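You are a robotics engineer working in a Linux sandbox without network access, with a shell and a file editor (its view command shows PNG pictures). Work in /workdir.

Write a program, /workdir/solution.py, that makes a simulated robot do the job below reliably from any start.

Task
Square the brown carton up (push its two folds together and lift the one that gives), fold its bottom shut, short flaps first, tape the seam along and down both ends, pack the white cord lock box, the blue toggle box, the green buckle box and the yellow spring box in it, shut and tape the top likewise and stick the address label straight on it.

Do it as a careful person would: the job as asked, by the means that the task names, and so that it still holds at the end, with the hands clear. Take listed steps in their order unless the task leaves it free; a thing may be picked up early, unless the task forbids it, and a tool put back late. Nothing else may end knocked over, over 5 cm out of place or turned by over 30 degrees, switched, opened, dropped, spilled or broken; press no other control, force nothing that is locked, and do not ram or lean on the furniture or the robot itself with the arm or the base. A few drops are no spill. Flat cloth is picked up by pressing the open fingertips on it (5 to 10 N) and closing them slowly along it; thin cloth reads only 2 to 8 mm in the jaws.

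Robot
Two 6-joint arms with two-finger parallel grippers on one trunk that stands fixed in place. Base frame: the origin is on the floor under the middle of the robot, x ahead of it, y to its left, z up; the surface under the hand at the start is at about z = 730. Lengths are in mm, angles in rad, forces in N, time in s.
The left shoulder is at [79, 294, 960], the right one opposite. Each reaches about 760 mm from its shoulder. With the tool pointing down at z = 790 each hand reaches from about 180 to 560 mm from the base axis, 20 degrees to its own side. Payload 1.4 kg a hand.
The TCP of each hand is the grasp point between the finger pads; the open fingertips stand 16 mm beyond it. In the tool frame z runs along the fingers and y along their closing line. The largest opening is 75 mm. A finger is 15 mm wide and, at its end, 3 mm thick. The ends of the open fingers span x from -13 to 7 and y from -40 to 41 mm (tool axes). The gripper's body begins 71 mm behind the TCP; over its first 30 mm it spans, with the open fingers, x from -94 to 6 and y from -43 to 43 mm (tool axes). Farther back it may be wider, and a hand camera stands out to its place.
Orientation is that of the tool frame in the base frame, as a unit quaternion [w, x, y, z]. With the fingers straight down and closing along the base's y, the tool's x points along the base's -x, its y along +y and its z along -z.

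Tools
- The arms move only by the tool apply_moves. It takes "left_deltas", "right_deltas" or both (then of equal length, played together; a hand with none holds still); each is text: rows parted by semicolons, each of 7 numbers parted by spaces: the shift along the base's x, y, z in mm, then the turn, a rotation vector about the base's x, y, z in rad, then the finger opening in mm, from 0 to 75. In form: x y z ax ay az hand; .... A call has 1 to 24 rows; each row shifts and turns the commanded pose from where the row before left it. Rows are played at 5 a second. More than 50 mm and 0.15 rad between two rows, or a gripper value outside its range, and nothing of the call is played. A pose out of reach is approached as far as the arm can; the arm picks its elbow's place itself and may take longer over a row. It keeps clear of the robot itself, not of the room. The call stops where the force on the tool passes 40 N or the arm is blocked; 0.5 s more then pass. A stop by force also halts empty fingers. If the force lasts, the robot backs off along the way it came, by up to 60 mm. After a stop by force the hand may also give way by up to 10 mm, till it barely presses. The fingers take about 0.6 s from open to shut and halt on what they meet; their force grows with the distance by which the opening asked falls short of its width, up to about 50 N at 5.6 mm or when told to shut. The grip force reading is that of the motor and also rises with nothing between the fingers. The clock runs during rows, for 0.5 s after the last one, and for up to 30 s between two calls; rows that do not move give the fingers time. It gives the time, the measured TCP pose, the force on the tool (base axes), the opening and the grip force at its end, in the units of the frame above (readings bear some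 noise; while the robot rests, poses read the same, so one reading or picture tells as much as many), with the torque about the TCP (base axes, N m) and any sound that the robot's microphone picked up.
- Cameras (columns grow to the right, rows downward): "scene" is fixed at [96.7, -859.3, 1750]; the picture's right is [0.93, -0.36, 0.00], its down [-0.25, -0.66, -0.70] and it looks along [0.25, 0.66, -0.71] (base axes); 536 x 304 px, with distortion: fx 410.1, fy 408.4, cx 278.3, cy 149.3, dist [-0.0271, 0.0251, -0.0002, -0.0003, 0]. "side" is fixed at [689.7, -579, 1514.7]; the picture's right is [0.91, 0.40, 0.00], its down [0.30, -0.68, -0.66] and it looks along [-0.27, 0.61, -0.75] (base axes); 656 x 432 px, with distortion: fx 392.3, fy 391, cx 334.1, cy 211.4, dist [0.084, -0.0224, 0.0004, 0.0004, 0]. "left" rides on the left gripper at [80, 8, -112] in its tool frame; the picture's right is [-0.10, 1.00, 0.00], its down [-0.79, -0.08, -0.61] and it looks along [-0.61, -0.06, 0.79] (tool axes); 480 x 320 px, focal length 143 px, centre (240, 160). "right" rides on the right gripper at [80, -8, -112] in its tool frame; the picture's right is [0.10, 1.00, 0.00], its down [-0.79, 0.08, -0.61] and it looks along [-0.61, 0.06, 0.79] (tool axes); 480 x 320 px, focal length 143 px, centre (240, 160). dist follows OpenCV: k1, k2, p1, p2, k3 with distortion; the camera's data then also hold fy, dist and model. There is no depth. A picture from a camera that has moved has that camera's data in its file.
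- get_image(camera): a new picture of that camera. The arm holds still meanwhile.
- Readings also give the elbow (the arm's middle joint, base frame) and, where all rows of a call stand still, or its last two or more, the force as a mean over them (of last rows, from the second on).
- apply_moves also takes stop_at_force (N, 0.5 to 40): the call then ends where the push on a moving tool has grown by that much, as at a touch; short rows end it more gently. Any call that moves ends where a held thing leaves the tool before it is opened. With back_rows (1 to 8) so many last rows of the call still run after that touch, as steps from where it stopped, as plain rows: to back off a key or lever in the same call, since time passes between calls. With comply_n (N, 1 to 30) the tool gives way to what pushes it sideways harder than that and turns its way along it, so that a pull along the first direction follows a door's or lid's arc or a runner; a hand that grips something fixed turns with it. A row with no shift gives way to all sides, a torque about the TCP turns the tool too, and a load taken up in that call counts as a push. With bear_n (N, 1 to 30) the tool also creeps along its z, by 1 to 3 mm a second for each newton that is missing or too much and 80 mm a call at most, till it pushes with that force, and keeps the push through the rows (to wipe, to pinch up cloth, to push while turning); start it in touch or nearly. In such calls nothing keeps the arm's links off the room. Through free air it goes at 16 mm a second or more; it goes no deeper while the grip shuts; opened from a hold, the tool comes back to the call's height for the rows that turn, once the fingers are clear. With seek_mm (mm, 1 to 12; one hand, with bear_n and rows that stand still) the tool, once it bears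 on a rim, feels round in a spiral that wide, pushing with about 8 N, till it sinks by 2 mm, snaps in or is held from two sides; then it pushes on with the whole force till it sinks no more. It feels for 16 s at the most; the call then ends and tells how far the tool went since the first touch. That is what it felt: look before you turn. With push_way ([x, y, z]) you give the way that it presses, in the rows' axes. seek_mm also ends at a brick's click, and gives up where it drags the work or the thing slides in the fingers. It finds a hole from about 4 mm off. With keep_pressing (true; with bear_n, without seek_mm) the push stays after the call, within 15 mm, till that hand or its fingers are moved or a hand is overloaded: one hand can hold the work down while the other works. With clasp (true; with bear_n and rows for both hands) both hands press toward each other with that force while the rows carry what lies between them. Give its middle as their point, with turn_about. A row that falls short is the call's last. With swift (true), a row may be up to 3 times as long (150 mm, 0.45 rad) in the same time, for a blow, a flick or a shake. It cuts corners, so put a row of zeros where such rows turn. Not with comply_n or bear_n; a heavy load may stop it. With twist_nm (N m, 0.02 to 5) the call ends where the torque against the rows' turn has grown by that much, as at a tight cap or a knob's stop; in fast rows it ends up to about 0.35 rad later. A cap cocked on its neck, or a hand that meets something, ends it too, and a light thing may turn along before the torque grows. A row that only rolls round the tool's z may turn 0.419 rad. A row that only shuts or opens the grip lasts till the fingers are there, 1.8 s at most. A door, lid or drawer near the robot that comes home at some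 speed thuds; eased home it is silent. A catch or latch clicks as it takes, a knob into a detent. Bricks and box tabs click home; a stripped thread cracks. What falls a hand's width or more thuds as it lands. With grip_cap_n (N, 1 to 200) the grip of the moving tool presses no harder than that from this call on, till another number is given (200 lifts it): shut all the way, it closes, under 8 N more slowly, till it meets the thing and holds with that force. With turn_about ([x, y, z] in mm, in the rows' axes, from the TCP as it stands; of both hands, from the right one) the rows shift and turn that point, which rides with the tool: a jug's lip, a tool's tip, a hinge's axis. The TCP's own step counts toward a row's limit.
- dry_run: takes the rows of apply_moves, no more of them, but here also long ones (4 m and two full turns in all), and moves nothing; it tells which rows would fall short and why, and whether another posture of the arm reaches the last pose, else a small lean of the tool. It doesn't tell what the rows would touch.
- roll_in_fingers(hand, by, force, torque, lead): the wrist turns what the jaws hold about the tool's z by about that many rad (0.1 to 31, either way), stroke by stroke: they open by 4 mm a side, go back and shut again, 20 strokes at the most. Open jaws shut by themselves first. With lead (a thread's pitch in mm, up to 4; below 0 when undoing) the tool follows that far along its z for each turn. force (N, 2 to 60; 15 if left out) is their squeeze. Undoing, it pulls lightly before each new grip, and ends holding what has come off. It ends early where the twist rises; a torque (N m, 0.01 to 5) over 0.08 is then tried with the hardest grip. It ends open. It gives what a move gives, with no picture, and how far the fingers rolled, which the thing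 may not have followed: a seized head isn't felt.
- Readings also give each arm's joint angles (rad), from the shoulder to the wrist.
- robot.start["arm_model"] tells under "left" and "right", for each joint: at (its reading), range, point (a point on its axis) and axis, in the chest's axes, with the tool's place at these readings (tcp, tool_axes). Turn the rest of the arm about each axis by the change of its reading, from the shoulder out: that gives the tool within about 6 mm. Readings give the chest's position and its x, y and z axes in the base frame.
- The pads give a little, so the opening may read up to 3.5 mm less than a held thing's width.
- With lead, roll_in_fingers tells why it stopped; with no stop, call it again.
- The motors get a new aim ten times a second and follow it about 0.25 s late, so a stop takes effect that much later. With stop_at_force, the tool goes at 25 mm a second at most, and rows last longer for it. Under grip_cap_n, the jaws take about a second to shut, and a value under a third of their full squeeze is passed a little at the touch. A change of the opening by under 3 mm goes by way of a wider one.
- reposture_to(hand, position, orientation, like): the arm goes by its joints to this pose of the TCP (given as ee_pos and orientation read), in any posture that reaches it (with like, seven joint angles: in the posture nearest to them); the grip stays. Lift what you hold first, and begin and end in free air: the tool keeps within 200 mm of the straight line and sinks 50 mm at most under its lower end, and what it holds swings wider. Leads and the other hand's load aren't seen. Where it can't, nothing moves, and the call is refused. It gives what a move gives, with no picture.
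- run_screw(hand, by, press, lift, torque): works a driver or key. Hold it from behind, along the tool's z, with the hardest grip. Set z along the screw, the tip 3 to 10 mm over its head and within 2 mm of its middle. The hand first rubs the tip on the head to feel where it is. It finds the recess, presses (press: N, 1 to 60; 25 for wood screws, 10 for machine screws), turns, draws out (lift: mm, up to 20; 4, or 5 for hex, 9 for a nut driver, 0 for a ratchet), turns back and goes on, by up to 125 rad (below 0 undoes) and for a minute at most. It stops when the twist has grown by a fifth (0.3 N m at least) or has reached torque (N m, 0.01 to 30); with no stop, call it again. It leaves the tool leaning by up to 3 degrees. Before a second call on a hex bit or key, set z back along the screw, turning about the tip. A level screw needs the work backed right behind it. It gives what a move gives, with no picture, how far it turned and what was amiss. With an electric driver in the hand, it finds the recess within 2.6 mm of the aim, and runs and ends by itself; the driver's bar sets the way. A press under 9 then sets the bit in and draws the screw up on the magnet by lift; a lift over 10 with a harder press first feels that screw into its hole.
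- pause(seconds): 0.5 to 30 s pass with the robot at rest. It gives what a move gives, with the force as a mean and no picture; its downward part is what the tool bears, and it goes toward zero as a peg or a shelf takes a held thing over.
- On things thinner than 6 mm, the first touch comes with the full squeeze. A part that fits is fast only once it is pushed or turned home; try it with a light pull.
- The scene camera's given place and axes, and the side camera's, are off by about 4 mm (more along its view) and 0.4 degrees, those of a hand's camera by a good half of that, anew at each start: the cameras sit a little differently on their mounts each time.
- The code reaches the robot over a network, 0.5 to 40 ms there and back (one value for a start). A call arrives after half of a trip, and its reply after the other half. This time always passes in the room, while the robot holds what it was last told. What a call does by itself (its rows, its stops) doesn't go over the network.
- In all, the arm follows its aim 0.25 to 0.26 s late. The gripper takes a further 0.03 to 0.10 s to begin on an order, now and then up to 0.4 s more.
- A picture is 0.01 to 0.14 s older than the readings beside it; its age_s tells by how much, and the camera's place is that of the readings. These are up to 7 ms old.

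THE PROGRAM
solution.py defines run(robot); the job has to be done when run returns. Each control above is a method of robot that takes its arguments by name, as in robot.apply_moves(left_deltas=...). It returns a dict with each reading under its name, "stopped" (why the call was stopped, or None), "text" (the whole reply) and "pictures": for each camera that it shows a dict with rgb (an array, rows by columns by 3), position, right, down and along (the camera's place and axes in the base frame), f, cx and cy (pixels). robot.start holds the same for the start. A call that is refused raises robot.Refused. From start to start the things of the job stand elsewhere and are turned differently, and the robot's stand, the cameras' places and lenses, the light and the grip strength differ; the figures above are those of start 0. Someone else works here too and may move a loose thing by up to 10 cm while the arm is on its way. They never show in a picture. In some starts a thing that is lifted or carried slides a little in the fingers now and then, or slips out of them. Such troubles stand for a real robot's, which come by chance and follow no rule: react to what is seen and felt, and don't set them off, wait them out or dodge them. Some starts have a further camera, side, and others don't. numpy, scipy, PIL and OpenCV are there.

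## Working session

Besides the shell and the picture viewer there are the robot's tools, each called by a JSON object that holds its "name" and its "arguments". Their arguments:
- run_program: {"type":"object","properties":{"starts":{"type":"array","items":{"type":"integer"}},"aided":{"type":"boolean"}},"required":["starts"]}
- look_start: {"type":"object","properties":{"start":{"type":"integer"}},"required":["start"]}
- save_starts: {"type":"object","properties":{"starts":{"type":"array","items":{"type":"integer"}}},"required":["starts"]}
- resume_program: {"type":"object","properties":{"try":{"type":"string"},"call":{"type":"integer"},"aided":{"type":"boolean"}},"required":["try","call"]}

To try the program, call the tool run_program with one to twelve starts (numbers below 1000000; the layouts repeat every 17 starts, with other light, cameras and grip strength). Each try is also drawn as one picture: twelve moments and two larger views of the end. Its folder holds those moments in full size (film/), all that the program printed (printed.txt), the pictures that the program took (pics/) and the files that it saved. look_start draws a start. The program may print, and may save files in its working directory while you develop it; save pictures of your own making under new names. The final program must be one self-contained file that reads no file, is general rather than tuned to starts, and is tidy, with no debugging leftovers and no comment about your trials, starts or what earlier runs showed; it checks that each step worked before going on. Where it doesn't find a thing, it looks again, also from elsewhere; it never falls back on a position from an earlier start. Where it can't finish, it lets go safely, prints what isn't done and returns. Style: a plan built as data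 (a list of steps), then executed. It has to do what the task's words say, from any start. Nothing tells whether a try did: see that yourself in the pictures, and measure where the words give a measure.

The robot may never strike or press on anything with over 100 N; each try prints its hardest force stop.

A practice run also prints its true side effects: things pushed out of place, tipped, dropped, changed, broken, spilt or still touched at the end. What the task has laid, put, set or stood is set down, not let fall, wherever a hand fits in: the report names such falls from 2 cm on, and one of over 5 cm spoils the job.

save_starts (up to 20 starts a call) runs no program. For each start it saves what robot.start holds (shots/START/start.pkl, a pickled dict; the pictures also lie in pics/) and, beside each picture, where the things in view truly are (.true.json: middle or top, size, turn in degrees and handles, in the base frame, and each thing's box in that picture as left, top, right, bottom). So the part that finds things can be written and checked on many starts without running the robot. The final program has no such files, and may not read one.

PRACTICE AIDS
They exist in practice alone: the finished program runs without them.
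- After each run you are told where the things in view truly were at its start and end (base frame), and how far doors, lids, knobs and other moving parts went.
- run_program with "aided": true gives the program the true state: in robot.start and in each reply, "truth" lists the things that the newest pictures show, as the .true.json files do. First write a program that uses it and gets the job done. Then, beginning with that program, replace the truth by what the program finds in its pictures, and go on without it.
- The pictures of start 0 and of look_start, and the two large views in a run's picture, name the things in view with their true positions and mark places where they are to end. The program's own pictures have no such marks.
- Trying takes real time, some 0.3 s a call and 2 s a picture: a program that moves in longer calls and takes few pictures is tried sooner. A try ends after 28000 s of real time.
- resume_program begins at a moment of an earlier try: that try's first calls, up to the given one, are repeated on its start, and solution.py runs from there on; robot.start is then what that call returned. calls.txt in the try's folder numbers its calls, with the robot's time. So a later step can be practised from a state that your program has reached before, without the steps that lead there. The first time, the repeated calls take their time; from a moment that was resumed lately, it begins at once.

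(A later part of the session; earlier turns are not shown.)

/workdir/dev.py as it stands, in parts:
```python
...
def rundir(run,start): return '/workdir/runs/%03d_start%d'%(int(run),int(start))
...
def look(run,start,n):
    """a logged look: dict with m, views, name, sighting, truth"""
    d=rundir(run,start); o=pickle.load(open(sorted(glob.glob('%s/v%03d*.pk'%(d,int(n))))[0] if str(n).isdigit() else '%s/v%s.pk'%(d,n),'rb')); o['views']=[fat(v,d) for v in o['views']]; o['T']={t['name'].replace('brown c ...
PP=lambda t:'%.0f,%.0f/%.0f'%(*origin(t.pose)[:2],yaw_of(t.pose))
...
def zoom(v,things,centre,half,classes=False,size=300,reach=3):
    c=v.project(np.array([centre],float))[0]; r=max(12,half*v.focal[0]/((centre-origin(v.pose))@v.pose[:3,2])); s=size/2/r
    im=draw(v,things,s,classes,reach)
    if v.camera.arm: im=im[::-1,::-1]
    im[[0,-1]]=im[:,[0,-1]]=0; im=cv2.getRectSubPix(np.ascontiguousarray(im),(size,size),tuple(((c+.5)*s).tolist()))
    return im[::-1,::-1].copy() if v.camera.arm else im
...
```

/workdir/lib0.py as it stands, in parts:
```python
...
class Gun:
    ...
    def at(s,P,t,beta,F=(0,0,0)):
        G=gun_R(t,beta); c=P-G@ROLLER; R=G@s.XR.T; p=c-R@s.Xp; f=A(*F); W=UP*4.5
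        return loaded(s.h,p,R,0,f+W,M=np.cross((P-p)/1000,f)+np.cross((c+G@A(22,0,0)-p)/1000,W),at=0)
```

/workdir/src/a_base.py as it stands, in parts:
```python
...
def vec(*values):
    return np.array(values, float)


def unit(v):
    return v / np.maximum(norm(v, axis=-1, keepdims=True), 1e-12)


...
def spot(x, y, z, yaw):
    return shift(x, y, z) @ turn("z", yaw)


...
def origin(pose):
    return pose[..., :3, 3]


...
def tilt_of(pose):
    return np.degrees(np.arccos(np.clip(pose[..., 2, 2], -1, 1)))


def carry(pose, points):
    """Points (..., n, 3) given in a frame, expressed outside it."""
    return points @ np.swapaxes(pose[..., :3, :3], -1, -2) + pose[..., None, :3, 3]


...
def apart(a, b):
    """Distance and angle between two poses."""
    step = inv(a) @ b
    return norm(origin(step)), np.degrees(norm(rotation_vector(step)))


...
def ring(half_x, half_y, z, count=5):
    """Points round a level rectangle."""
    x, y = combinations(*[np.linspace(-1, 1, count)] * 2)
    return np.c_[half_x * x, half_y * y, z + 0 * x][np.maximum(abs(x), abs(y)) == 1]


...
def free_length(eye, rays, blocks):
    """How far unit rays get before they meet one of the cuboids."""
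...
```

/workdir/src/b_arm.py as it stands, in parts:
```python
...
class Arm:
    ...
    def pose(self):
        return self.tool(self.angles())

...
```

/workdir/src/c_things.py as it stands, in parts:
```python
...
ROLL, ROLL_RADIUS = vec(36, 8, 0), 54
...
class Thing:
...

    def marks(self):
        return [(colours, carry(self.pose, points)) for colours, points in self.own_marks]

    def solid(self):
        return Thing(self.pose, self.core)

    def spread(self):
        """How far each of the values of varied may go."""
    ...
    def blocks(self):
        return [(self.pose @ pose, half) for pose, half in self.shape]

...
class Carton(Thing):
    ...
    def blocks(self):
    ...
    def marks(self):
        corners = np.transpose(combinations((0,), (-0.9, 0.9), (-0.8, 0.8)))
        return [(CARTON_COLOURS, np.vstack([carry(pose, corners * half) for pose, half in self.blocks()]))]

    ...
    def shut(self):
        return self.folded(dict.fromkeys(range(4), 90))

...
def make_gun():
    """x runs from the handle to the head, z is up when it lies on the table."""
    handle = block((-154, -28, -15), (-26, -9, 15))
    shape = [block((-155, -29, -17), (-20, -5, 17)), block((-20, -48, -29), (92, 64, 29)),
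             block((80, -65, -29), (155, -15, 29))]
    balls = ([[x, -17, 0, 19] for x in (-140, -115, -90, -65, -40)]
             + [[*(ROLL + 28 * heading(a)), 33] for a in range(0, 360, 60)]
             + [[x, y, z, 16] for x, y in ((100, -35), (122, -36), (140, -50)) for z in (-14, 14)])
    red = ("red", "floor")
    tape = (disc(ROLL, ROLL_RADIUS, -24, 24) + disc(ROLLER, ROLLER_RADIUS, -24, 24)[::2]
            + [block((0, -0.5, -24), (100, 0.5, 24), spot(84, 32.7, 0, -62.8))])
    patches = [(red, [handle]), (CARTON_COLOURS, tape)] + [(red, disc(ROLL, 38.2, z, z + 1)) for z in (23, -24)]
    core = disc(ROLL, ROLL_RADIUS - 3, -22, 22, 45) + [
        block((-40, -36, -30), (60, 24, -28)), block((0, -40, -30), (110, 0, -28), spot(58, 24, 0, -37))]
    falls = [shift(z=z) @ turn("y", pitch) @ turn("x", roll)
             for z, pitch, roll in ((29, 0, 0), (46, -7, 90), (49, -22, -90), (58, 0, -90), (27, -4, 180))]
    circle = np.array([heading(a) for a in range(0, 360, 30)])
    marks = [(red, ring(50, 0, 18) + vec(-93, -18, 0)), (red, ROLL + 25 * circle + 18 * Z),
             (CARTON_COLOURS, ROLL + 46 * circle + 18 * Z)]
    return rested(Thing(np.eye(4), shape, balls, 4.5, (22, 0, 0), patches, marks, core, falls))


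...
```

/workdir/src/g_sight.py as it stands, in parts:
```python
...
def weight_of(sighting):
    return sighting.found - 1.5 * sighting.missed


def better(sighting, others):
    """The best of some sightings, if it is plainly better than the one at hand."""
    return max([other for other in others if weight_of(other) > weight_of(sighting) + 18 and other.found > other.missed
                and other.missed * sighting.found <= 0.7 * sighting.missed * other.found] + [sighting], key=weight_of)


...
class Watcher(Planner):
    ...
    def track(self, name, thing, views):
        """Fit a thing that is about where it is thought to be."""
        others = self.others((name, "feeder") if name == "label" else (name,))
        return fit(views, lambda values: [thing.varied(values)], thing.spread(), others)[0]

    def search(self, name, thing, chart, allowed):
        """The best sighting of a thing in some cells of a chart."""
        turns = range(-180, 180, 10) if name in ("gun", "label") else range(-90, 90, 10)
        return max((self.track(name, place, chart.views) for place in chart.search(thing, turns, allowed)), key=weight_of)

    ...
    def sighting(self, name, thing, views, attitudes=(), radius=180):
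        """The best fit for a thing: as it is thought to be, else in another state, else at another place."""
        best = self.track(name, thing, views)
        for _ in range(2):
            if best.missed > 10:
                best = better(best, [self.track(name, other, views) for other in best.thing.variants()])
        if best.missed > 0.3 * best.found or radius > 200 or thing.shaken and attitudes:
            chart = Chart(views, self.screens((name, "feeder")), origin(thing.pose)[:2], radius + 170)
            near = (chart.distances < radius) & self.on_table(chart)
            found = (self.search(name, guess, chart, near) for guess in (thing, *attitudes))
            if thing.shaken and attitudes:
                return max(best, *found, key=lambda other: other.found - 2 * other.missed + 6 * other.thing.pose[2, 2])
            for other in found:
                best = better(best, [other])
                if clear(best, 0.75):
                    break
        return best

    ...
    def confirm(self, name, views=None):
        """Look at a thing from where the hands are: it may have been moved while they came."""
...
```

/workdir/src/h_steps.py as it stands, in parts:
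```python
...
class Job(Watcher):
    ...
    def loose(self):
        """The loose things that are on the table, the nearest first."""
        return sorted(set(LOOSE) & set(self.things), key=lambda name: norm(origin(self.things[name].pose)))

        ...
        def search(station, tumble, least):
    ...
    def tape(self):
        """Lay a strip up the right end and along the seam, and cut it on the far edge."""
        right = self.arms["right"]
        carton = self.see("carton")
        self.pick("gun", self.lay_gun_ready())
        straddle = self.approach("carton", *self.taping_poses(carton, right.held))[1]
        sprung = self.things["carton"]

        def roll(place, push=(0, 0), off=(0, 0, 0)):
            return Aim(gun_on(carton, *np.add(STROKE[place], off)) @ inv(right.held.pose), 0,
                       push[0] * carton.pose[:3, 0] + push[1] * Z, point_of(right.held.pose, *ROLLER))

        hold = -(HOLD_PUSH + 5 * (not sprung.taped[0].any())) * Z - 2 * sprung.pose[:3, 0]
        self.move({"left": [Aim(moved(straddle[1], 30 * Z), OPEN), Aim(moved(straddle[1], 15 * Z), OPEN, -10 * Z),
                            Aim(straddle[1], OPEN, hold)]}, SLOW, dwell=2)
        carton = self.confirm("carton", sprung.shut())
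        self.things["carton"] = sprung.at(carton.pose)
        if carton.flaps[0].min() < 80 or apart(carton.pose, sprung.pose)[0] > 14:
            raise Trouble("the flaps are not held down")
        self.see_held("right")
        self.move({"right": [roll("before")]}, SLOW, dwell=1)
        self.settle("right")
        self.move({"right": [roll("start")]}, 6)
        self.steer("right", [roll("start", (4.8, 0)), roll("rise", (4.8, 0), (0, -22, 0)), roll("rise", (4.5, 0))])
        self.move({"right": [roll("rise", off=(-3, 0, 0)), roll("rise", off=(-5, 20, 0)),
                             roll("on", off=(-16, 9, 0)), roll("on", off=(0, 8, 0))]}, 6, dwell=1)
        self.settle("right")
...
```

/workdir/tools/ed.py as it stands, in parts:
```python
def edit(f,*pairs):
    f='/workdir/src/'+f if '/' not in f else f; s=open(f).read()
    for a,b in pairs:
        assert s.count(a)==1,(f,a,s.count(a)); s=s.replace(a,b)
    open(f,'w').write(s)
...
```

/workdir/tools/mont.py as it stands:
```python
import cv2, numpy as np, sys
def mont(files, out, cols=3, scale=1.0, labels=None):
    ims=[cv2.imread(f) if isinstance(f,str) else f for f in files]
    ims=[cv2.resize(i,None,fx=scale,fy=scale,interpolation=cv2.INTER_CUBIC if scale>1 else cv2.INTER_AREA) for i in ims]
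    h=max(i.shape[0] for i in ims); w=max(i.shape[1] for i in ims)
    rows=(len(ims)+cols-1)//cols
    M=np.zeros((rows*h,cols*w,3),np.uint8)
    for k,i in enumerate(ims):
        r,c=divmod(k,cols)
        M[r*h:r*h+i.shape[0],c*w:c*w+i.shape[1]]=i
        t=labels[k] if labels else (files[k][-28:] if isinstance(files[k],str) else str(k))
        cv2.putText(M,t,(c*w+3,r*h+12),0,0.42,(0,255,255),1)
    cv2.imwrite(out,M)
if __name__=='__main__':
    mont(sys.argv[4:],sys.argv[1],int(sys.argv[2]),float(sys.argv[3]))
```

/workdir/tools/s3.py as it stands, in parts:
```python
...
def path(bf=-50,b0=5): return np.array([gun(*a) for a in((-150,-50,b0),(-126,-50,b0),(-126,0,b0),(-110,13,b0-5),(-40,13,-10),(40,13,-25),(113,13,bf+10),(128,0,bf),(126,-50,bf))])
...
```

```bash
cd /workdir && for s in 0 4 6 7 10 11 13 16; do echo "-- $s"; grep -A3 -E "confirm carton" runs/079_start$s/log.txt | grep -B3 -A0 -E "steer" | grep -E "confirm|steer|held" | awk '{ if ($3=="steer") {if(!p) print substr($0,1,70); p=1} else {p=0; print substr($0,1,150)} }' | head -30; done 2>&1 | head -120
```

```text
-- 0
#378 719s confirm carton 99/1 d1.2 ls 431,-60/123 sk2 [90. 52. 90. 52.] err [2. 3. 0.] -0.4 sk3 fl[100.  53.  98.  53.]
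#382 725s confirm carton 69/23 d1.4 ls 428,-58/124 sk0 [90. 90. 90. 90.] err [-1.  4.  0.] 0.5 sk3 fl[100.  91.  98.  90.]
#383 725s held right 62/10 d1.8 lrs 545,-238/104 err [2. 0. 2.] 1.3 tilt 91
#389 735s steer L[-3.  2. -5.][-1.  1. 26.] R[ 5. -2.  3.][ 4. -4. -4.
-- 4
#232 428s confirm carton 90/4 d1.2 ls 432,-57/125 sk2 [90. 52. 90. 52.] err [2. 3. 0.] -0.0 sk3 fl[100.  53.  99.  54.]
#236 434s confirm carton 60/17 d1.2 ls 429,-55/126 sk1 [90. 90. 90. 90.] err [-0.  5.  0.] 1.5 sk3 fl[100.  91.  99.  90.]
#237 434s held right 65/8 d2.1 lrs 552,-230/67 err [ 3. -3. -0.] -39.0 tilt 91
#243 443s steer L[-3.  2. -6.][-1.  1. 26.] R[ 7. -6.  2.][ 4. -5. -4.
#321 583s confirm carton 81/2 d1.2 ls 438,-47/138 sk2 [90. 90. 90. 90.] err [2. 3. 0.] 0.6 sk3 fl[99. 90. nan 90.]
#325 588s confirm carton 82/7 d1.1 ls 440,-48/138 sk3 [90. 90. 90. 90.] err [4. 3. 0.] 0.5 sk3 fl[99. 90. nan 90.]
#326 588s held right 41/7 d2.4 lrs 591,-196/118 err [ 3. -3. -0.] -7.0 tilt 91
#332 596s steer L[-12.  10.  -2.][-2.  4. 25.] R[ 4. -2.  2.][ 5. -5. 
#771 1313s confirm carton 37/13 d1.7 ls 428,-56/124 sk-2 [90. 90. 90. 90.] err [1. 6. 0.] 1.4 sk-2 fl[100.  90.  90.  90.]
#772 1313s held right 61/5 d1.8 lrs 543,-237/101 err [ 4. -2.  0.] -17.0 tilt 90
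#778 1323s steer L[-5.  1. -5.][-2.  1. 26.] R[ 7. -5.  5.][ 3. -5. -3
#862 1470s confirm carton 60/2 d1.1 ls 480,-48/138 sk-2 [90. 90. 90. 90.] err [ 6.  2. -0.] -0.4 sk-2 fl[90. 90. nan 90.]
#863 1470s held right 36/5 d2.4 lrs 632,-190/140 err [ 4. -3. -1.] -2.2 tilt 90
#867 1477s steer L[-8. 12. -0.][-5.  1. 24.] R[ 0. -1.  1.][ 5. -4. -3
-- 6
#266 478s confirm carton 138/1 d1.1 ls 433,-57/124 sk3 [90. 53. 90. 54.] err [5. 0. 0.] -0.2 sk3 fl[100.  53.  99.  54.]
#270 483s confirm carton 91/28 d1.4 ls 431,-56/122 sk5 [90. 90. 90. 90.] err [4. 2. 0.] -1.9 sk3 fl[100.  91.  99.  90.]
#271 483s held right 63/14 d1.8 lrs 547,-237/61 err [ 2. -4. -1.] -51.9 tilt 91
#277 493s steer L[-4.  4. -7.][-2.  2. 26.] R[ 4. -3.  0.][ 3. -4. -4.
#353 626s confirm carton 113/0 d1.1 ls 441,-47/137 sk2 [90. 90. 90. 90.] err [ 4. -1.  0.] -0.3 sk3 fl[ 99.  90. 100.  90.]
#357 631s confirm carton 113/1 d1.2 ls 440,-47/137 sk3 [90. 90. 90. 90.] err [ 4. -0.  0.] -0.4 sk3 fl[ 99.  90. 100.  90.]
#358 631s held right 60/7 d1.8 lrs 595,-194/84 err [ 3. -6. -1.] -60.3 tilt 90
#364 640s steer L[-13.  12.  -4.][-4.  4. 25.] R[ 2. -2. -1.][ 6. -4. 
#734 1220s confirm carton 71/10 d1.1 ls 430,-60/116 sk-2 [90. 90. 90. 90.] err [3. 0. 0.] 0.2 sk-1 fl[100.  90.  90.  90.]
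#735 1220s held right 79/8 d1.7 lrs 521,-254/81 err [ 3. -4. -1.] -40.3 tilt 90
#741 1229s steer L[-7.  0. -3.][-1.  1. 26.] R[ 3. -1.  2.][ 2. -4. -4
#824 1378s confirm carton 114/0 d1.1 ls 473,-5/133 sk-2 [90. 90. 90. 90.] err [ 6. -2.  0.] -0.6 sk-1 fl[ 90.  90. 100.  90.]
#825 1378s held right 62/12 d1.9 lrs 616,-160/75 err [ 3. -4. -1.] -50.3 tilt 90
#830 1386s steer L[-14.  10.  -1.][-5.  2. 26.] R[2. 1. 0.][ 6. -3. -4
-- 7
#269 499s confirm carton 116/3 d1.2 ls 432,-60/124 sk2 [90. 51. 90. 52.] err [-5.  1.  0.] -0.1 sk3 fl[100.  54. 100.  53.]
#273 504s confirm carton 66/25 d1.0 ls 431,-57/123 sk5 [90. 90. 90. 90.] err [-6.  4.  0.] -1.3 sk3 fl[100.  91. 100.  90.]
#274 504s held right 60/5 d1.3 lrs 548,-239/130 err [-7. -1.  1.] 15.7 tilt 91
#280 515s steer L[-5.  2. -6.][-2.  3. 26.] R[ 2. -3. -2.][ 4. -4. -4.
-- 10
#260 522s confirm carton 108/2 d1.1 ls 494,-57/125 sk2 [90. 52. 90. 52.] err [ 8. -2.  0.] -0.1 sk3 fl[99. 53. 96. 53.]
#264 528s confirm carton 61/26 d1.4 ls 489,-54/126 sk-1 [90. 90. 90. 90.] err [2. 1. 0.] 0.8 sk3 fl[99. 90. 96. 90.]
#265 528s held right 62/7 d1.9 lrs 610,-233/104 err [ 7. -3.  1.] -24.5 tilt 90
#269 536s steer L[-6.  2. -6.][-1.  1. 27.] R[ 4. -4.  1.][ 4. -5. -4.
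#349 679s confirm carton 88/0 d1.1 ls 502,-50/130 sk3 [90. 90. 90. 90.] err [ 9. -2.  0.] -0.0 sk3 fl[96. 90. 99. 90.]
#353 684s confirm carton 98/1 d1.1 ls 502,-50/130 sk3 [90. 90. 90. 90.] err [ 8. -3.  0.] 0.2 sk3 fl[96. 90. 99. 90.]
#354 684s held right 74/5 d1.6 lrs 632,-215/118 err [ 8. -3.  1.] -4.0 tilt 90
#360 693s steer L[-11.  11.  -1.][-3.  3. 25.] R[-1. -1. -2.][ 5. -5. 
-- 11
#232 433s confirm carton 90/5 d1.1 ls 433,-58/125 sk2 [90. 52. 90. 52.] err [ 5. -0.  0.] -0.0 sk2 fl[100.  54. 100.  53.]
#236 439s confirm carton 60/31 d1.2 ls 430,-55/127 sk3 [90. 90. 90. 90.] err [3. 3. 0.] 1.8 sk2 fl[100.  91. 100.  91.]
#237 439s held right 69/9 d1.5 lrs 550,-232/89 err [ 6. -3. -0.] -19.7 tilt 91
#243 449s steer L[-3.  3. -5.][-2.  2. 27.] R[ 6. -5.  3.][ 4. -5. -4.
#321 586s confirm carton 98/0 d1.1 ls 440,-44/136 sk2 [90. 90. 90. 90.] err [ 6. -1.  0.] 0.2 sk2 fl[ 99.  90. 100.  90.]
#325 591s confirm carton 100/2 d1.1 ls 440,-42/136 sk3 [90. 90. 90. 90.] err [5. 0. 0.] 0.9 sk2 fl[ 99.  90. 100.  90.]
#326 591s held right 65/7 d1.7 lrs 585,-192/73 err [ 5. -4. -1.] -42.1 tilt 91
#332 600s steer L[-12.  12.  -3.][-3.  3. 25.] R[ 5. -0.  3.][ 6. -4. 
#886 1476s confirm carton 35/20 d1.2 ls 396,-56/132 sk-3 [90. 90. 90. 90.] err [-0.  2.  0.] 0.8 sk-2 fl[100.  90.  90.  90.]
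#887 1476s held right 65/10 d1.7 lrs 536,-223/86 err [ 6. -5. -0.] -30.7 tilt 91
#893 1486s steer L[-5.  5. -4.][-2.  2. 27.] R[ 8. -4.  3.][ 5. -4. -4
-- 13
#236 480s confirm carton 83/14 d1.3 ls 437,-58/124 sk2 [90. 52. 90. 54.] err [-1.  1.  0.] -0.0 sk3 fl[100.  53.  99.  53.]
#240 487s confirm carton 58/30 d1.2 ls 435,-56/123 sk6 [90. 90. 90. 90.] err [-3.  3.  0.] -1.3 sk3 fl[100.  91.  99.  90.]
#241 487s held right 67/15 d1.1 lrs 553,-234/132 err [-1. -1. -2.] 18.4 tilt 91
#247 497s steer L[-6.  1. -6.][-1. -0. 25.] R[ 2. -3.  2.][ 5. -5. -4.
#320 628s confirm carton 85/4 d1.2 ls 441,-44/139 sk3 [90. 90. 90. 90.] err [-1.  2.  0.] 0.2 sk3 fl[ 99.  90. 100.  90.]
#324 634s confirm carton 79/7 d1.2 ls 441,-44/139 sk4 [90. 90. 90. 90.] err [-1.  3.  0.] 0.2 sk3 fl[ 99.  90. 100.  90.]
#325 634s held right 63/19 d1.4 lrs 595,-191/114 err [ 0.  1. -1.] -4.3 tilt 91
#331 642s steer L[-14.  11.  -2.][-2.  3. 24.] R[ 1. -1.  2.][ 5. -2. 
-- 16
#231 451s confirm carton 124/0 d1.1 ls 434,-57/125 sk0 [90. 52. 90. 51.] err [2. 1. 0.] -0.5 sk0 fl[ 99.  54. 100.  53.]
#235 456s confirm carton 77/24 d1.4 ls 432,-56/125 sk2 [90. 90. 90. 90.] err [0. 1. 0.] 0.3 sk0 fl[100.  91. 100.  91.]
#236 456s held right 69/13 d1.9 lrs 552,-234/87 err [ 1. -4.  1.] -33.6 tilt 90
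#242 467s steer L[-4.  1. -6.][-1.  0. 24.] R[ 3. -3.  1.][ 3. -5. -4.
#319 604s confirm carton 101/2 d1.2 ls 437,-44/137 sk1 [90. 90. 90. 90.] err [2. 2. 0.] -0.1 sk0 fl[100.  91.  99.  91.]
#323 609s confirm carton 95/4 d1.2 ls 438,-44/138 sk2 [90. 90. 90. 90.] err [2. 1. 0.] 0.9 sk0 fl[100.  91.  99.  91.]
#324 609s held right 58/9 d1.9 lrs 587,-191/73 err [-0. -3.  0.] -58.4 tilt 90
#330 618s steer L[-12.  11.  -3.][-3.  3. 25.] R[ 2. -2. -2.][ 3. -4. 
#688 1191s confirm carton 48/25 d1.3 ls 430,-54/126 sk-1 [90. 90. 90. 90.] err [-3.  3.  0.] 1.8 sk-0 fl[100.  90.  90.  90.]
#689 1191s held right 69/10 d1.8 lrs 548,-236/76 err [ 1. -4. -0.] -34.9 tilt 91
#695 1201s steer L[-5.  1. -5.][-2.  2. 26.] R[ 6. -5. -1.][ 4. -5. -4
#778 1352s confirm carton 103/0 d0.9 ls 479,-52/139 sk-1 [90. 90. 90. 90.] err [3. 0. 0.] -0.3 sk-0 fl[ 90.  90. 100.  90.]
#779 1352s held right 50/17 d2.1 lrs 635,-197/72 err [ 1. -5.  1.] -56.0 tilt 90
#785 1361s steer L[-8. 12. -2.][-5.  4. 25.] R[ 1. -1. -3.][ 5. -3. -4
#854 1467s confirm carton 89/3 d1.1 ls 477,-53/139 sk0 [90. 90. 90. 90.] err [ 1. -1.  0.] -0.1 sk-0 fl[ 90.  90. 100.  90.]
#855 1467s held right 50/16 d2.3 lrs 632,-197/79 err [ 0. -5.  0.] -53.7 tilt 90
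#861 1475s steer L[-13.   9.  -1.][-3.  3. 25.] R[ 2. -2. -4.][ 4. -4.
#976 1670s confirm carton 87/8 d1.2 ls 424,-20/138 sk-1 [90. 90. 90. 90.] err [-1.  1.  0.] 0.3 sk-0 fl[ 90.  90. 100.  90.]
#977 1670s held right 57/10 d2.4 lrs 580,-161/84 err [ 1. -3. -1.] -52.0 tilt 90
#983 1679s steer L[-11.  10.  -3.][-3.  4. 26.] R[ 6. -2. -0.][ 6. -3.
#1050 1785s confirm carton 85/3 d1.2 ls 425,-20/138 sk-1 [90. 90. 90. 90.] err [-0.  1.  0.] -0.2 sk-0 fl[ 90.  90. 100.  90.]
#1051 1785s held right 52/13 d2.2 lrs 575,-167/78 err [ 0. -4.  0.] -50.1 tilt 90
#1057 1794s steer L[-13.   9.  -3.][-2.  3. 27.] R[ 4. -1. -1.][ 6. -3
#1106 1882s confirm carton 81/15 d1.1 ls 425,-20/138 sk-1 [90. 90. 90. 90.] err [-0.  1.  0.] 0.2 sk-0 fl[ 90.  90. 100.  90.]
#1107 1882s held right 54/15 d2.3 lrs 577,-164/81 err [ 1. -4. -0.] -49.2 tilt 90
#1113 1891s steer L[-16.  14.  -4.][-5.  3. 26.] R[ 6. -1. -1.][ 4. -4
```

```bash
cd /workdir && ls runs/079_start7 | grep -v -E "^v[0-9]|^step" ; cat runs/079_start7/printed.txt | tail -5; grep -h "held thing left" runs/07[89]_start*/log.txt | wc -l; for s in 0 4 6 7 8 10 11 13 14 16; do echo "-- $s: $(grep -c 'held thing left' runs/079_start$s/log.txt) $(tail -1 runs/079_start$s/log.txt)"; done; cat tools/rs.py; cat tools/all.sh; cat tools/ed.py
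```

```text
calls.txt
film
film.png
log.txt
pics
printed.txt
solution.py
END step 8 troubles #468 sim 770 real 1074 cpu 78 pics 168
19
-- 0: 2 END step 8 troubles #445 sim 840 real 1169 cpu 132 pics 127
-- 4: 2 END step 24 troubles #986 sim 1740 real 2861 cpu 376 pics 332
-- 6: 0 END step 24 troubles #934 sim 1556 real 2417 cpu 90 pics 304
-- 7: 1 END step 8 troubles #468 sim 770 real 1074 cpu 78 pics 168
-- 8: 0 END step 3 failed #352 sim 672 real 1070 cpu 221 pics 145
-- 10: 4 END step 16 troubles #957 sim 1617 real 2447 cpu 302 pics 382
-- 11: 0 END step 21 troubles #929 sim 1543 real 2312 cpu 118 pics 310
-- 13: 2 END step 14 troubles #597 sim 1077 real 1612 cpu 165 pics 213
-- 14: 0 END step 4 failed #342 sim 819 real 1247 cpu 376 pics 130
-- 16: 2 END step 23 failed #1154 sim 1961 real 2986 cpu 131 pics 360
"""rs.py run:start:firstlook[:n]... : replay `see` on logged looks of one thing"""
import sys,re; sys.path[:0]=['/workdir','/workdir/tools']
from dev import *
for a in sys.argv[1:]:
    r,s,first,*n=a.split(':'); k=int(re.match(r'\d+',first)[0]); tag=first.lstrip('0123456789')
    ids=sorted(int(re.findall(r'/v(\d+)',f)[0]) for f in glob.glob(rundir(r,s)+'/v*'+tag+'.pk')); ids=[i for i in ids if i>=k][:int(n[0]) if n else 5]
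    O=[look(r,s,'%03d%s'%(i,tag)) for i in ids]; m=O[0]['m']; name=O[0]['name']
    if name in SMALL_THINGS: m.things[name]=SMALL_THINGS[name].at(m.things[name].pose,shaken=m.things[name].shaken)
    def glances(*a):
        V=[]
        for o in O:
            new=[v for v in o['views'] if v.camera.arm and not any(w.camera.arm and norm(origin(w.pose-v.pose))<3 for w in V)]
            V=[w for w in V if w.camera.arm]+new+[o['views'][-1]]; yield V[-5:]
    def peek(note,name,x,views):
        T=next((o['T'].get({'gun':'red tape gun'}.get(name,name)) for o in O if o['T'].get({'gun':'red tape gun'}.get(name,name))),None)
        print('  ',len(views),'%d/%d d%.1f'%x[1:],PP(x.thing),'z%.0f tilt %.0f'%(x.thing.pose[2,3],tilt_of(x.thing.pose)),'S'*bool(x.thing.shaken),T and (T['centre'],T['yaw'],T['tilt']),'%.1fs'%(time.time()-t0))
    m.glances=glances; m.peek=peek; print(a); t0=time.time()
    try: m.see(name)
    except Trouble as e: print(e)
#!/bin/bash
# dry run of the given layouts, two at a time
export OMP_NUM_THREADS=1; cd /workdir
echo ${@:-$(seq 0 16)} | tr ' ' '\n' | xargs -P2 -I{} sh -c 'timeout ${T:-200} python -u tools/fake.py {} > /tmp/fake{}.txt 2>&1'
for i in ${@:-$(seq 0 16)}; do cut -c1-900 /tmp/fake$i.txt | tail -6; done
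def edit(f,*pairs):
    f='/workdir/src/'+f if '/' not in f else f; s=open(f).read()
    for a,b in pairs:
        assert s.count(a)==1,(f,a,s.count(a)); s=s.replace(a,b)
    open(f,'w').write(s)
def between(f,a,b,new):
    f='/workdir/src/'+f if '/' not in f else f; s=open(f).read(); i=s.index(a); j=s.index(b,i) if b else len(s); open(f,'w').write(s[:i]+new+s[j:])
```

```bash
cd /workdir && cat tools/lv.py; ls runs/079_start7/v*gun*; cat > /tmp/g7.py <<'E'
import sys; sys.path[:0]=['/workdir','/workdir/tools']
from dev import *
ids=sorted(f.split('/v')[-1][:-3] for f in glob.glob(rundir(79,7)+'/v3*guns.pk'))
print(ids)
o=look(79,7,ids[2]); m=o['m']
g=next(look(79,7,i)['T'].get('red tape gun') for i in ids if look(79,7,i)['T'].get('red tape gun')); print(g)
G=SMALL_THINGS['gun']
best=None
for yaw in range(-180,180,15):
    t=G.at(spot(*g['centre'][:2],TABLE,yaw)@G.falls[4],shaken=True)
    s=m.track('gun',t,o['views'])
    if best is None or weight_of(s)>weight_of(best): best=s
print(best[1:],PP(best.thing),tilt_of(best.thing.pose),best.thing.pose[2,3])
ims=[np.hstack([zoom(v,[best.thing],origin(best.thing.pose),190,c,420) for v in o['views'][-3:]]) for c in (False,True)]
cv2.imwrite('v/m.png',np.vstack(ims))
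E
OMP_NUM_THREADS=1 python /tmp/g7.py
```

```text
"""lv.py half [c] run:start:look ... -> the views of logged looks with the fitted outline"""
import sys; sys.path[:0]=['/workdir','/workdir/tools']
from dev import *
from mont import mont
ims=[]; L=[]; last=[None]*3; C='c' in sys.argv; RE='r' in sys.argv
for a in sys.argv[2+C+RE:]:
    p=a.split(':'); cams=(p+['lrs'])[3]; p=[x or l for x,l in zip(p,last)]; last=p
    o=look(*p); t=getattr(o['sighting'],'thing',None) or o['m'].things['carton']
    if RE:
        m=o['m']; n=o['name']
        if n in SMALL_THINGS: m.things[n]=SMALL_THINGS[n].at(m.things[n].pose)
        x=m.sighting(n,m.things[n],o['views']); t=x.thing; print(a,x[1:])
    for v in o['views']:
        v.scr=o['m'].screens((o['name'],'feeder'*(o['name']=='label')))
        if v.file[4] in cams:
            for c in range(1+C): ims.append(zoom(v,[t],origin(t.pose),float(sys.argv[1]),c,330)); L.append(p[1]+':'+v.file)
mont(ims,'/workdir/v/m.png',4,1.0,L)
runs/079_start7/v040gunc.pk
runs/079_start7/v148gunc.pk
runs/079_start7/v216guns.pk
runs/079_start7/v222gunc.pk
runs/079_start7/v236gunc.pk
runs/079_start7/v236guns.pk
runs/079_start7/v249guns.pk
runs/079_start7/v255gunc.pk
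runs/079_start7/v316guns.pk
runs/079_start7/v321guns.pk
runs/079_start7/v327guns.pk
runs/079_start7/v332guns.pk
runs/079_start7/v337guns.pk
runs/079_start7/v347guns.pk
runs/079_start7/v352guns.pk
runs/079_start7/v357guns.pk
runs/079_start7/v363guns.pk
runs/079_start7/v374gunc.pk
runs/079_start7/v387guns.pk
runs/079_start7/v392guns.pk
runs/079_start7/v398guns.pk
runs/079_start7/v403guns.pk
runs/079_start7/v408guns.pk
runs/079_start7/v417guns.pk
runs/079_start7/v422guns.pk
runs/079_start7/v427guns.pk
runs/079_start7/v432guns.pk
runs/079_start7/v437guns.pk
runs/079_start7/v446guns.pk
runs/079_start7/v452guns.pk
runs/079_start7/v458guns.pk
runs/079_start7/v463guns.pk
runs/079_start7/v468guns.pk
['316guns', '321guns', '327guns', '332guns', '337guns', '347guns', '352guns', '357guns', '363guns', '387guns', '392guns', '398guns']
{'name': 'red tape gun', 'centre': [495.0, -417.0, 757.0], 'size': [307.0, 125.0, 58.0], 'yaw': 89.0, 'tilt': 176, 'foot_top_z': [717.0, 798.0], 'handles': [[476.0, -510.0, 751.0]]}
(142, 77, np.float64(1.4492010199319283)) 490,-418/89 176.36144890877145 758.8495304839438
```

View /workdir/v/m.png

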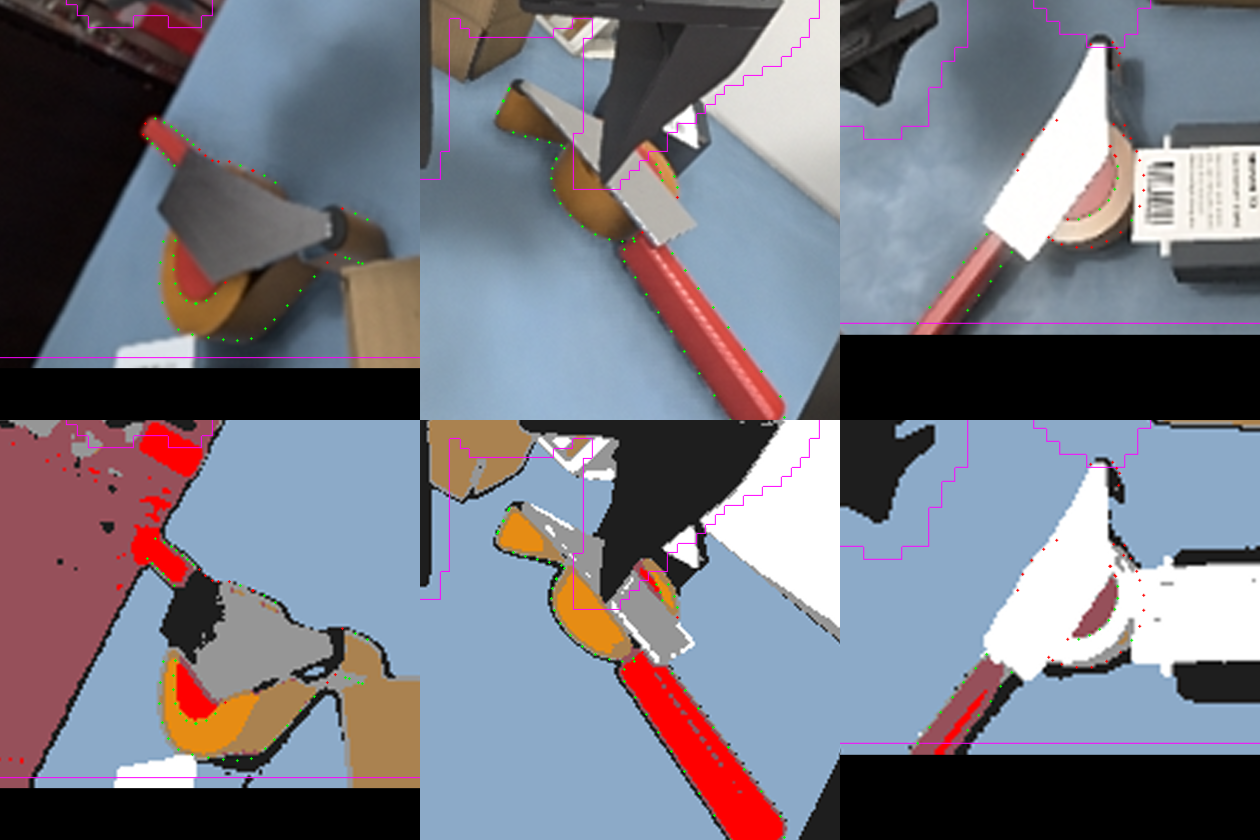

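```bash
cd /workdir && grep -n "def free_length" -A22 src/a_base.py; grep -n "def ring" -A8 src/a_base.py; grep -n "def disc" -A8 src/a_base.py; python - <<'E'
import sys; sys.path[:0]=['tools']
from ed import *
edit('c_things.py',
('''    def marks(self):
        return [(colours, carry(self.pose, points)) for colours, points in self.own_marks]
''','''    def marks(self):
        """Those that show from above."""
        eye, core = origin(self.pose) + 900 * Z, self.solid().blocks()
        for colours, points in self.own_marks:
            rays = carry(self.pose, points) - eye
            yield colours, eye + rays[free_length(eye, unit(rays), core) > norm(rays, axis=1) - 6]
'''),
('''    marks = [(red, ring(50, 0, 18) + vec(-93, -18, 0)), (red, ROLL + 25 * circle + 18 * Z),
             (CARTON_COLOURS, ROLL + 46 * circle + 18 * Z)]
''','''    marks = [(red, ring(50, 0, 4) + vec(-93, -18, 0)), (("white", "grey", "dark"), ring(35, 20, -30) + vec(10, -6, 0))]
    marks += [(colours, ROLL + radius * circle + z * Z)
              for colours, radius in ((red, 25), (CARTON_COLOURS, 46)) for z in (18, -18)]
'''))
edit('g_sight.py',
('''def better(sighting, others):''','''def trust(sighting):
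    """Like its weight, but so that one of which nothing shows comes last."""
    return sighting.found ** 4 / (sighting.found + sighting.missed + 1) ** 3


def better(sighting, others):'''),
('''chart.search(thing, turns, allowed)), key=weight_of)''','''chart.search(thing, turns, allowed)), key=trust)'''),
('''key=lambda other: other.found - 2 * other.missed + 6 * other.thing.pose[2, 2])''','''key=lambda other: trust(other) * (1 + other.thing.pose[2, 2] / 10))'''))
edit('h_steps.py',
('''        carton = self.confirm("carton", sprung.shut())
        self.things["carton"] = sprung.at(carton.pose)
        if carton.flaps[0].min() < 80 or apart(carton.pose, sprung.pose)[0] > 14:
''','''        if self.lag("left")[2] < -8:
'''),
('''        sprung = self.things["carton"]

''','''        sprung, carton = self.things["carton"], self.things["carton"].shut()

'''))
E
OMP_NUM_THREADS=1 python tools/rs.py 79:10:644yels 79:13:439whis 79:7:316guns 79:8:182cars 79:0:065whis 79:11:479blus:3
```

```text
190:def free_length(eye, rays, blocks):
191-    """How far unit rays get before they meet one of the cuboids."""
192-    length = np.full(len(rays), np.inf)
193-    for pose, half in blocks:
194-        start, way = (eye - origin(pose)) @ pose[:3, :3], pose[:3, :3].T @ rays.T + 1e-9
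195-        a, b = (half - start)[:, None] / way, (-half - start)[:, None] / way
196-        enter, leave = np.minimum(a, b).max(0), np.maximum(a, b).min(0)
197-        length = np.where((0 < enter) & (enter < leave), np.minimum(length, enter), length)
198-    return length
199-
200-
201-def block_distance(points, blocks):
202-    """Signed distance from each point to the nearest of the cuboids."""
203-    flat = points.reshape(-1, 3).T.astype(np.float32)
204-    nearest = np.full(flat.shape[1], 1e3, np.float32)
205-    for pose, half in blocks:
206-        back = inv(pose).astype(np.float32)
207-        beyond = abs(back[:3, :3] @ flat + back[:3, 3:]) - half[:, None].astype(np.float32)
208-        outside = np.sqrt((np.maximum(beyond, 0) ** 2).sum(0))
209-        nearest = np.minimum(nearest, outside + np.minimum(beyond.max(0), 0))
210-    return nearest.reshape(points.shape[:-1])
211-
212-
169:def ring(half_x, half_y, z, count=5):
170-    """Points round a level rectangle."""
171-    x, y = combinations(*[np.linspace(-1, 1, count)] * 2)
172-    return np.c_[half_x * x, half_y * y, z + 0 * x][np.maximum(abs(x), abs(y)) == 1]
173-
174-
175-@functools.lru_cache(None)
176-def cuboid_edges(half):
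177-    pairs = []
163:def disc(middle, radius, low, high, step=15):
164-    """An upright cylinder, made of cuboids."""
165-    long, wide = radius * cos(step / 2 - 7.5), radius * sin(step / 2)
166-    return [block((-long, -wide, low), (long, wide, high), spot(*middle, a)) for a in range(0, 180, step)]
167-
168-
169-def ring(half_x, half_y, z, count=5):
170-    """Points round a level rectangle."""
171-    x, y = combinations(*[np.linspace(-1, 1, count)] * 2)
79:10:644yels
   3 15/4 d3.4 511,260/6 z748 tilt 0  ([503.0, 264.0, 748.0], 7.0, 0) 0.7s
   4 46/4 d1.4 510,263/7 z748 tilt 0  ([503.0, 264.0, 748.0], 7.0, 0) 1.3s
79:13:439whis
   3 22/0 d2.0 332,225/-7 z748 tilt 0  ([332.0, 223.0, 748.0], 174.0, 0) 0.6s
   4 48/1 d1.3 329,225/-7 z748 tilt 0  ([332.0, 223.0, 748.0], 174.0, 0) 1.4s
79:7:316guns
   3 8/201 d3.8 398,-396/77 z759 tilt 0  ([495.0, -417.0, 757.0], 89.0, 176) 0.6s
   4 20/296 d2.7 404,-389/85 z759 tilt 0  ([495.0, -417.0, 757.0], 89.0, 176) 1.4s
   5 177/70 d0.6 490,-419/90 z757 tilt 176  ([495.0, -417.0, 757.0], 89.0, 176) 6.5s
   5 214/68 d0.5 490,-419/90 z757 tilt 176  ([495.0, -417.0, 757.0], 89.0, 176) 11.7s
79:8:182cars
   3 17/120 d1.4 366,83/82 z852 tilt 0  None 4.4s
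   4 38/212 d1.2 365,87/86 z852 tilt 0  None 9.9s
   5 296/6 d0.9 354,84/90 z867 tilt 14 S None 16.9s
   5 204/137 d1.3 354,83/90 z866 tilt 14 S None 24.6s
79:0:065whis
   3 44/7 d1.5 384,422/-1 z748 tilt 0  ([379.0, 418.0, 748.0], 0.0, 0) 0.6s
   4 75/4 d1.1 383,422/-0 z748 tilt 0  ([379.0, 418.0, 748.0], 0.0, 0) 1.4s
79:11:479blus:3
   3 57/14 d3.8 631,447/-49 z748 tilt 0  ([625.0, 443.0, 748.0], -49.0, 0) 0.7s
   4 117/13 d1.2 630,445/-49 z748 tilt 0  ([625.0, 443.0, 748.0], -49.0, 0) 1.4s
```

```bash
cd /workdir && cat > /tmp/fa.py <<'E'
import sys; sys.path[:0]=['/workdir','/workdir/tools']
from dev import *
for s in map(int,sys.argv[1:]):
    ids=sorted((f.split('/v')[-1][:-3] for f in glob.glob(rundir(79,s)+'/v*c.pk')),key=lambda i:int(i[:-4])); n=0; t0=time.time()
    for i in ids:
        o=look(79,s,i); m=o['m']; last=[]
        if any(a.aim.force.any() for a in m.arms.values()): continue
        m.peek=lambda note,name,x,views: last.append(x)
        for name in m.loose():
            if name==o['name'] or m.things[name].shaken: continue
            m.things[name]=b=SMALL_THINGS[name].at(m.things[name].pose); n+=1
            T=o['T'].get({'gun':'red tape gun'}.get(name,name))
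            try: a=m.confirm(name,o['views']); bad=apart(a.pose,b.pose)[0]>10 and 'moved %.0f'%apart(a.pose,b.pose)[0]
            except Trouble: bad='gone'
            off=T and norm(origin(b.pose)-T['centre'])
            if bad or off and off>20: print(s,i,name[:5],bad,'%d/%d d%.1f'%last[-1][1:],'true off',off and round(off))
    print(s,n,'checks %.0fs'%(time.time()-t0))
E
export OMP_NUM_THREADS=1; (python /tmp/fa.py 0 4 6 7 8 > /tmp/fa1.txt 2>&1 &  python /tmp/fa.py 10 11 13 14 16 > /tmp/fa2.txt 2>&1; wait); cat /tmp/fa1.txt /tmp/fa2.txt | head -90
```

```text
0 075gunc blue  moved 11 16/0 d3.3 true off 4
0 441carc yello moved 16 17/4 d4.9 true off 4
0 161 checks 14s
4 282 checks 27s
6 429carc white gone 1/7 d43.9 true off 5
6 287 checks 28s
7 148whic green False 32/4 d3.6 true off 159
7 148gunc green False 36/2 d3.3 true off 159
7 155carc green False 31/11 d3.2 true off 159
7 168carc green False 47/0 d2.2 true off 159
7 182carc green False 35/0 d2.7 true off 159
7 202carc green False 29/0 d3.5 true off 159
7 222gunc green False 27/0 d2.9 true off 159
7 236yelc green False 19/0 d4.2 true off 159
7 236whic green False 22/0 d4.0 true off 159
7 236gunc green False 27/0 d2.9 true off 159
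7 236bluc green False 19/0 d4.2 true off 159
7 242carc green False 24/0 d4.0 true off 157
7 255gunc green False 25/0 d3.8 true off 157
7 269carc green False 24/0 d4.1 true off 157
7 374gunc green False 49/0 d2.7 true off 157
7 374yelc gun gone 8/195 d6.0 true off 108
7 374yelc green False 49/0 d2.7 true off 157
7 374whic gun gone 8/195 d6.0 true off 108
7 374whic green False 48/0 d2.7 true off 152
7 374bluc gun gone 8/195 d6.0 true off 108
7 374bluc green False 49/0 d2.7 true off 157
7 374grec gun gone 8/195 d6.0 true off 108
7 380carc gun gone 2/104 d36.5 true off None
7 380carc green False 24/0 d3.8 true off 152
7 142 checks 14s
8 138yelc green False 5/1 d10.9 true off 97
8 151yelc green moved 97 50/0 d1.4 true off 97
8 175carc yello gone 0/8 d59.4 true off 6
8 175carc green False 3/5 d38.7 true off 99
8 72 checks 6s
10 119carc white gone 1/17 d44.0 true off 9
10 412carc white gone 8/18 d9.2 true off 9
10 376 checks 33s
11 304 checks 29s
13 169carc green gone 12/22 d8.3 true off 3
13 492bluc white moved 195 45/1 d1.2 true off 198
13 511bluc white False 8/4 d9.5 true off 196
13 526carc white False 8/4 d9.5 true off 196
13 542grec white False 8/4 d9.6 true off 196
13 542gunc white False 8/4 d9.6 true off 196
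13 542yelc white False 8/4 d9.6 true off 196
13 550carc white False 4/2 d15.6 true off 196
13 575yelc white moved 194 20/0 d2.2 true off 196
13 575gunc white moved 194 20/0 d2.2 true off 196
13 575grec white moved 194 20/0 d2.2 true off 196
13 581carc white False 2/6 d43.3 true off 196
13 317 checks 32s
14 312carc blue  moved 11 26/8 d4.6 true off 8
14 470 checks 43s
16 382carc white gone 14/22 d6.1 true off 2
16 283 checks 23s
```

```bash
cd /workdir && grep -n -E "green|== [1-4] " runs/079_start7/log.txt | head -20 | cut -c1-170; OMP_NUM_THREADS=1 python - <<'E'
import sys; sys.path[:0]=['/workdir','/workdir/tools']
from dev import *
o=look(79,7,'168carc'); m=o['m']
for n in m.loose(): print(n,PP(m.things[n]),o['T'].get(n,{}).get('centre'))
t=m.things['green buckle box']
cv2.imwrite('v/m.png',np.vstack([np.hstack([zoom(v,[t],origin(t.pose),220,c,400) for v in o['views'][-3:]]) for c in (False,True)]))
E
```

```text
2:== 1 open the flat carton #40 75s real 136 cpu 24
6:#40 75s confirm green 87/5 d1.6 lrs 598,34/62 err [-3.  1.  0.] -0.3
39:== 2 square the carton up #124 222s real 322 cpu 27
45:== 3 stand the carton bottom up #148 262s real 376 cpu 29
48:#148 262s confirm green 32/6 d3.4 lrs 601,192/35 err [ -0. 159.   0.] -27.3
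54:== 4 fold the short bottom flaps #162 292s real 420 cpu 33
85:#236 440s confirm green 19/0 d4.2 rs 595,189/28 err [ -6. 156.   0.] -34.4
138:#374 660s confirm green 49/0 d2.7 lrs 597,185/30 err [ -4. 152.   0.] -31.6
blue toggle box 319,344/-47 [323.0, 342.0, 748.0]
yellow spring box 451,330/9 [455.0, 328.0, 748.0]
white cord lock box 597,186/28 [599.0, 184.0, 748.0]
green buckle box 601,192/35 [601.0, 33.0, 748.0]
gun 486,-485/-9 None
```

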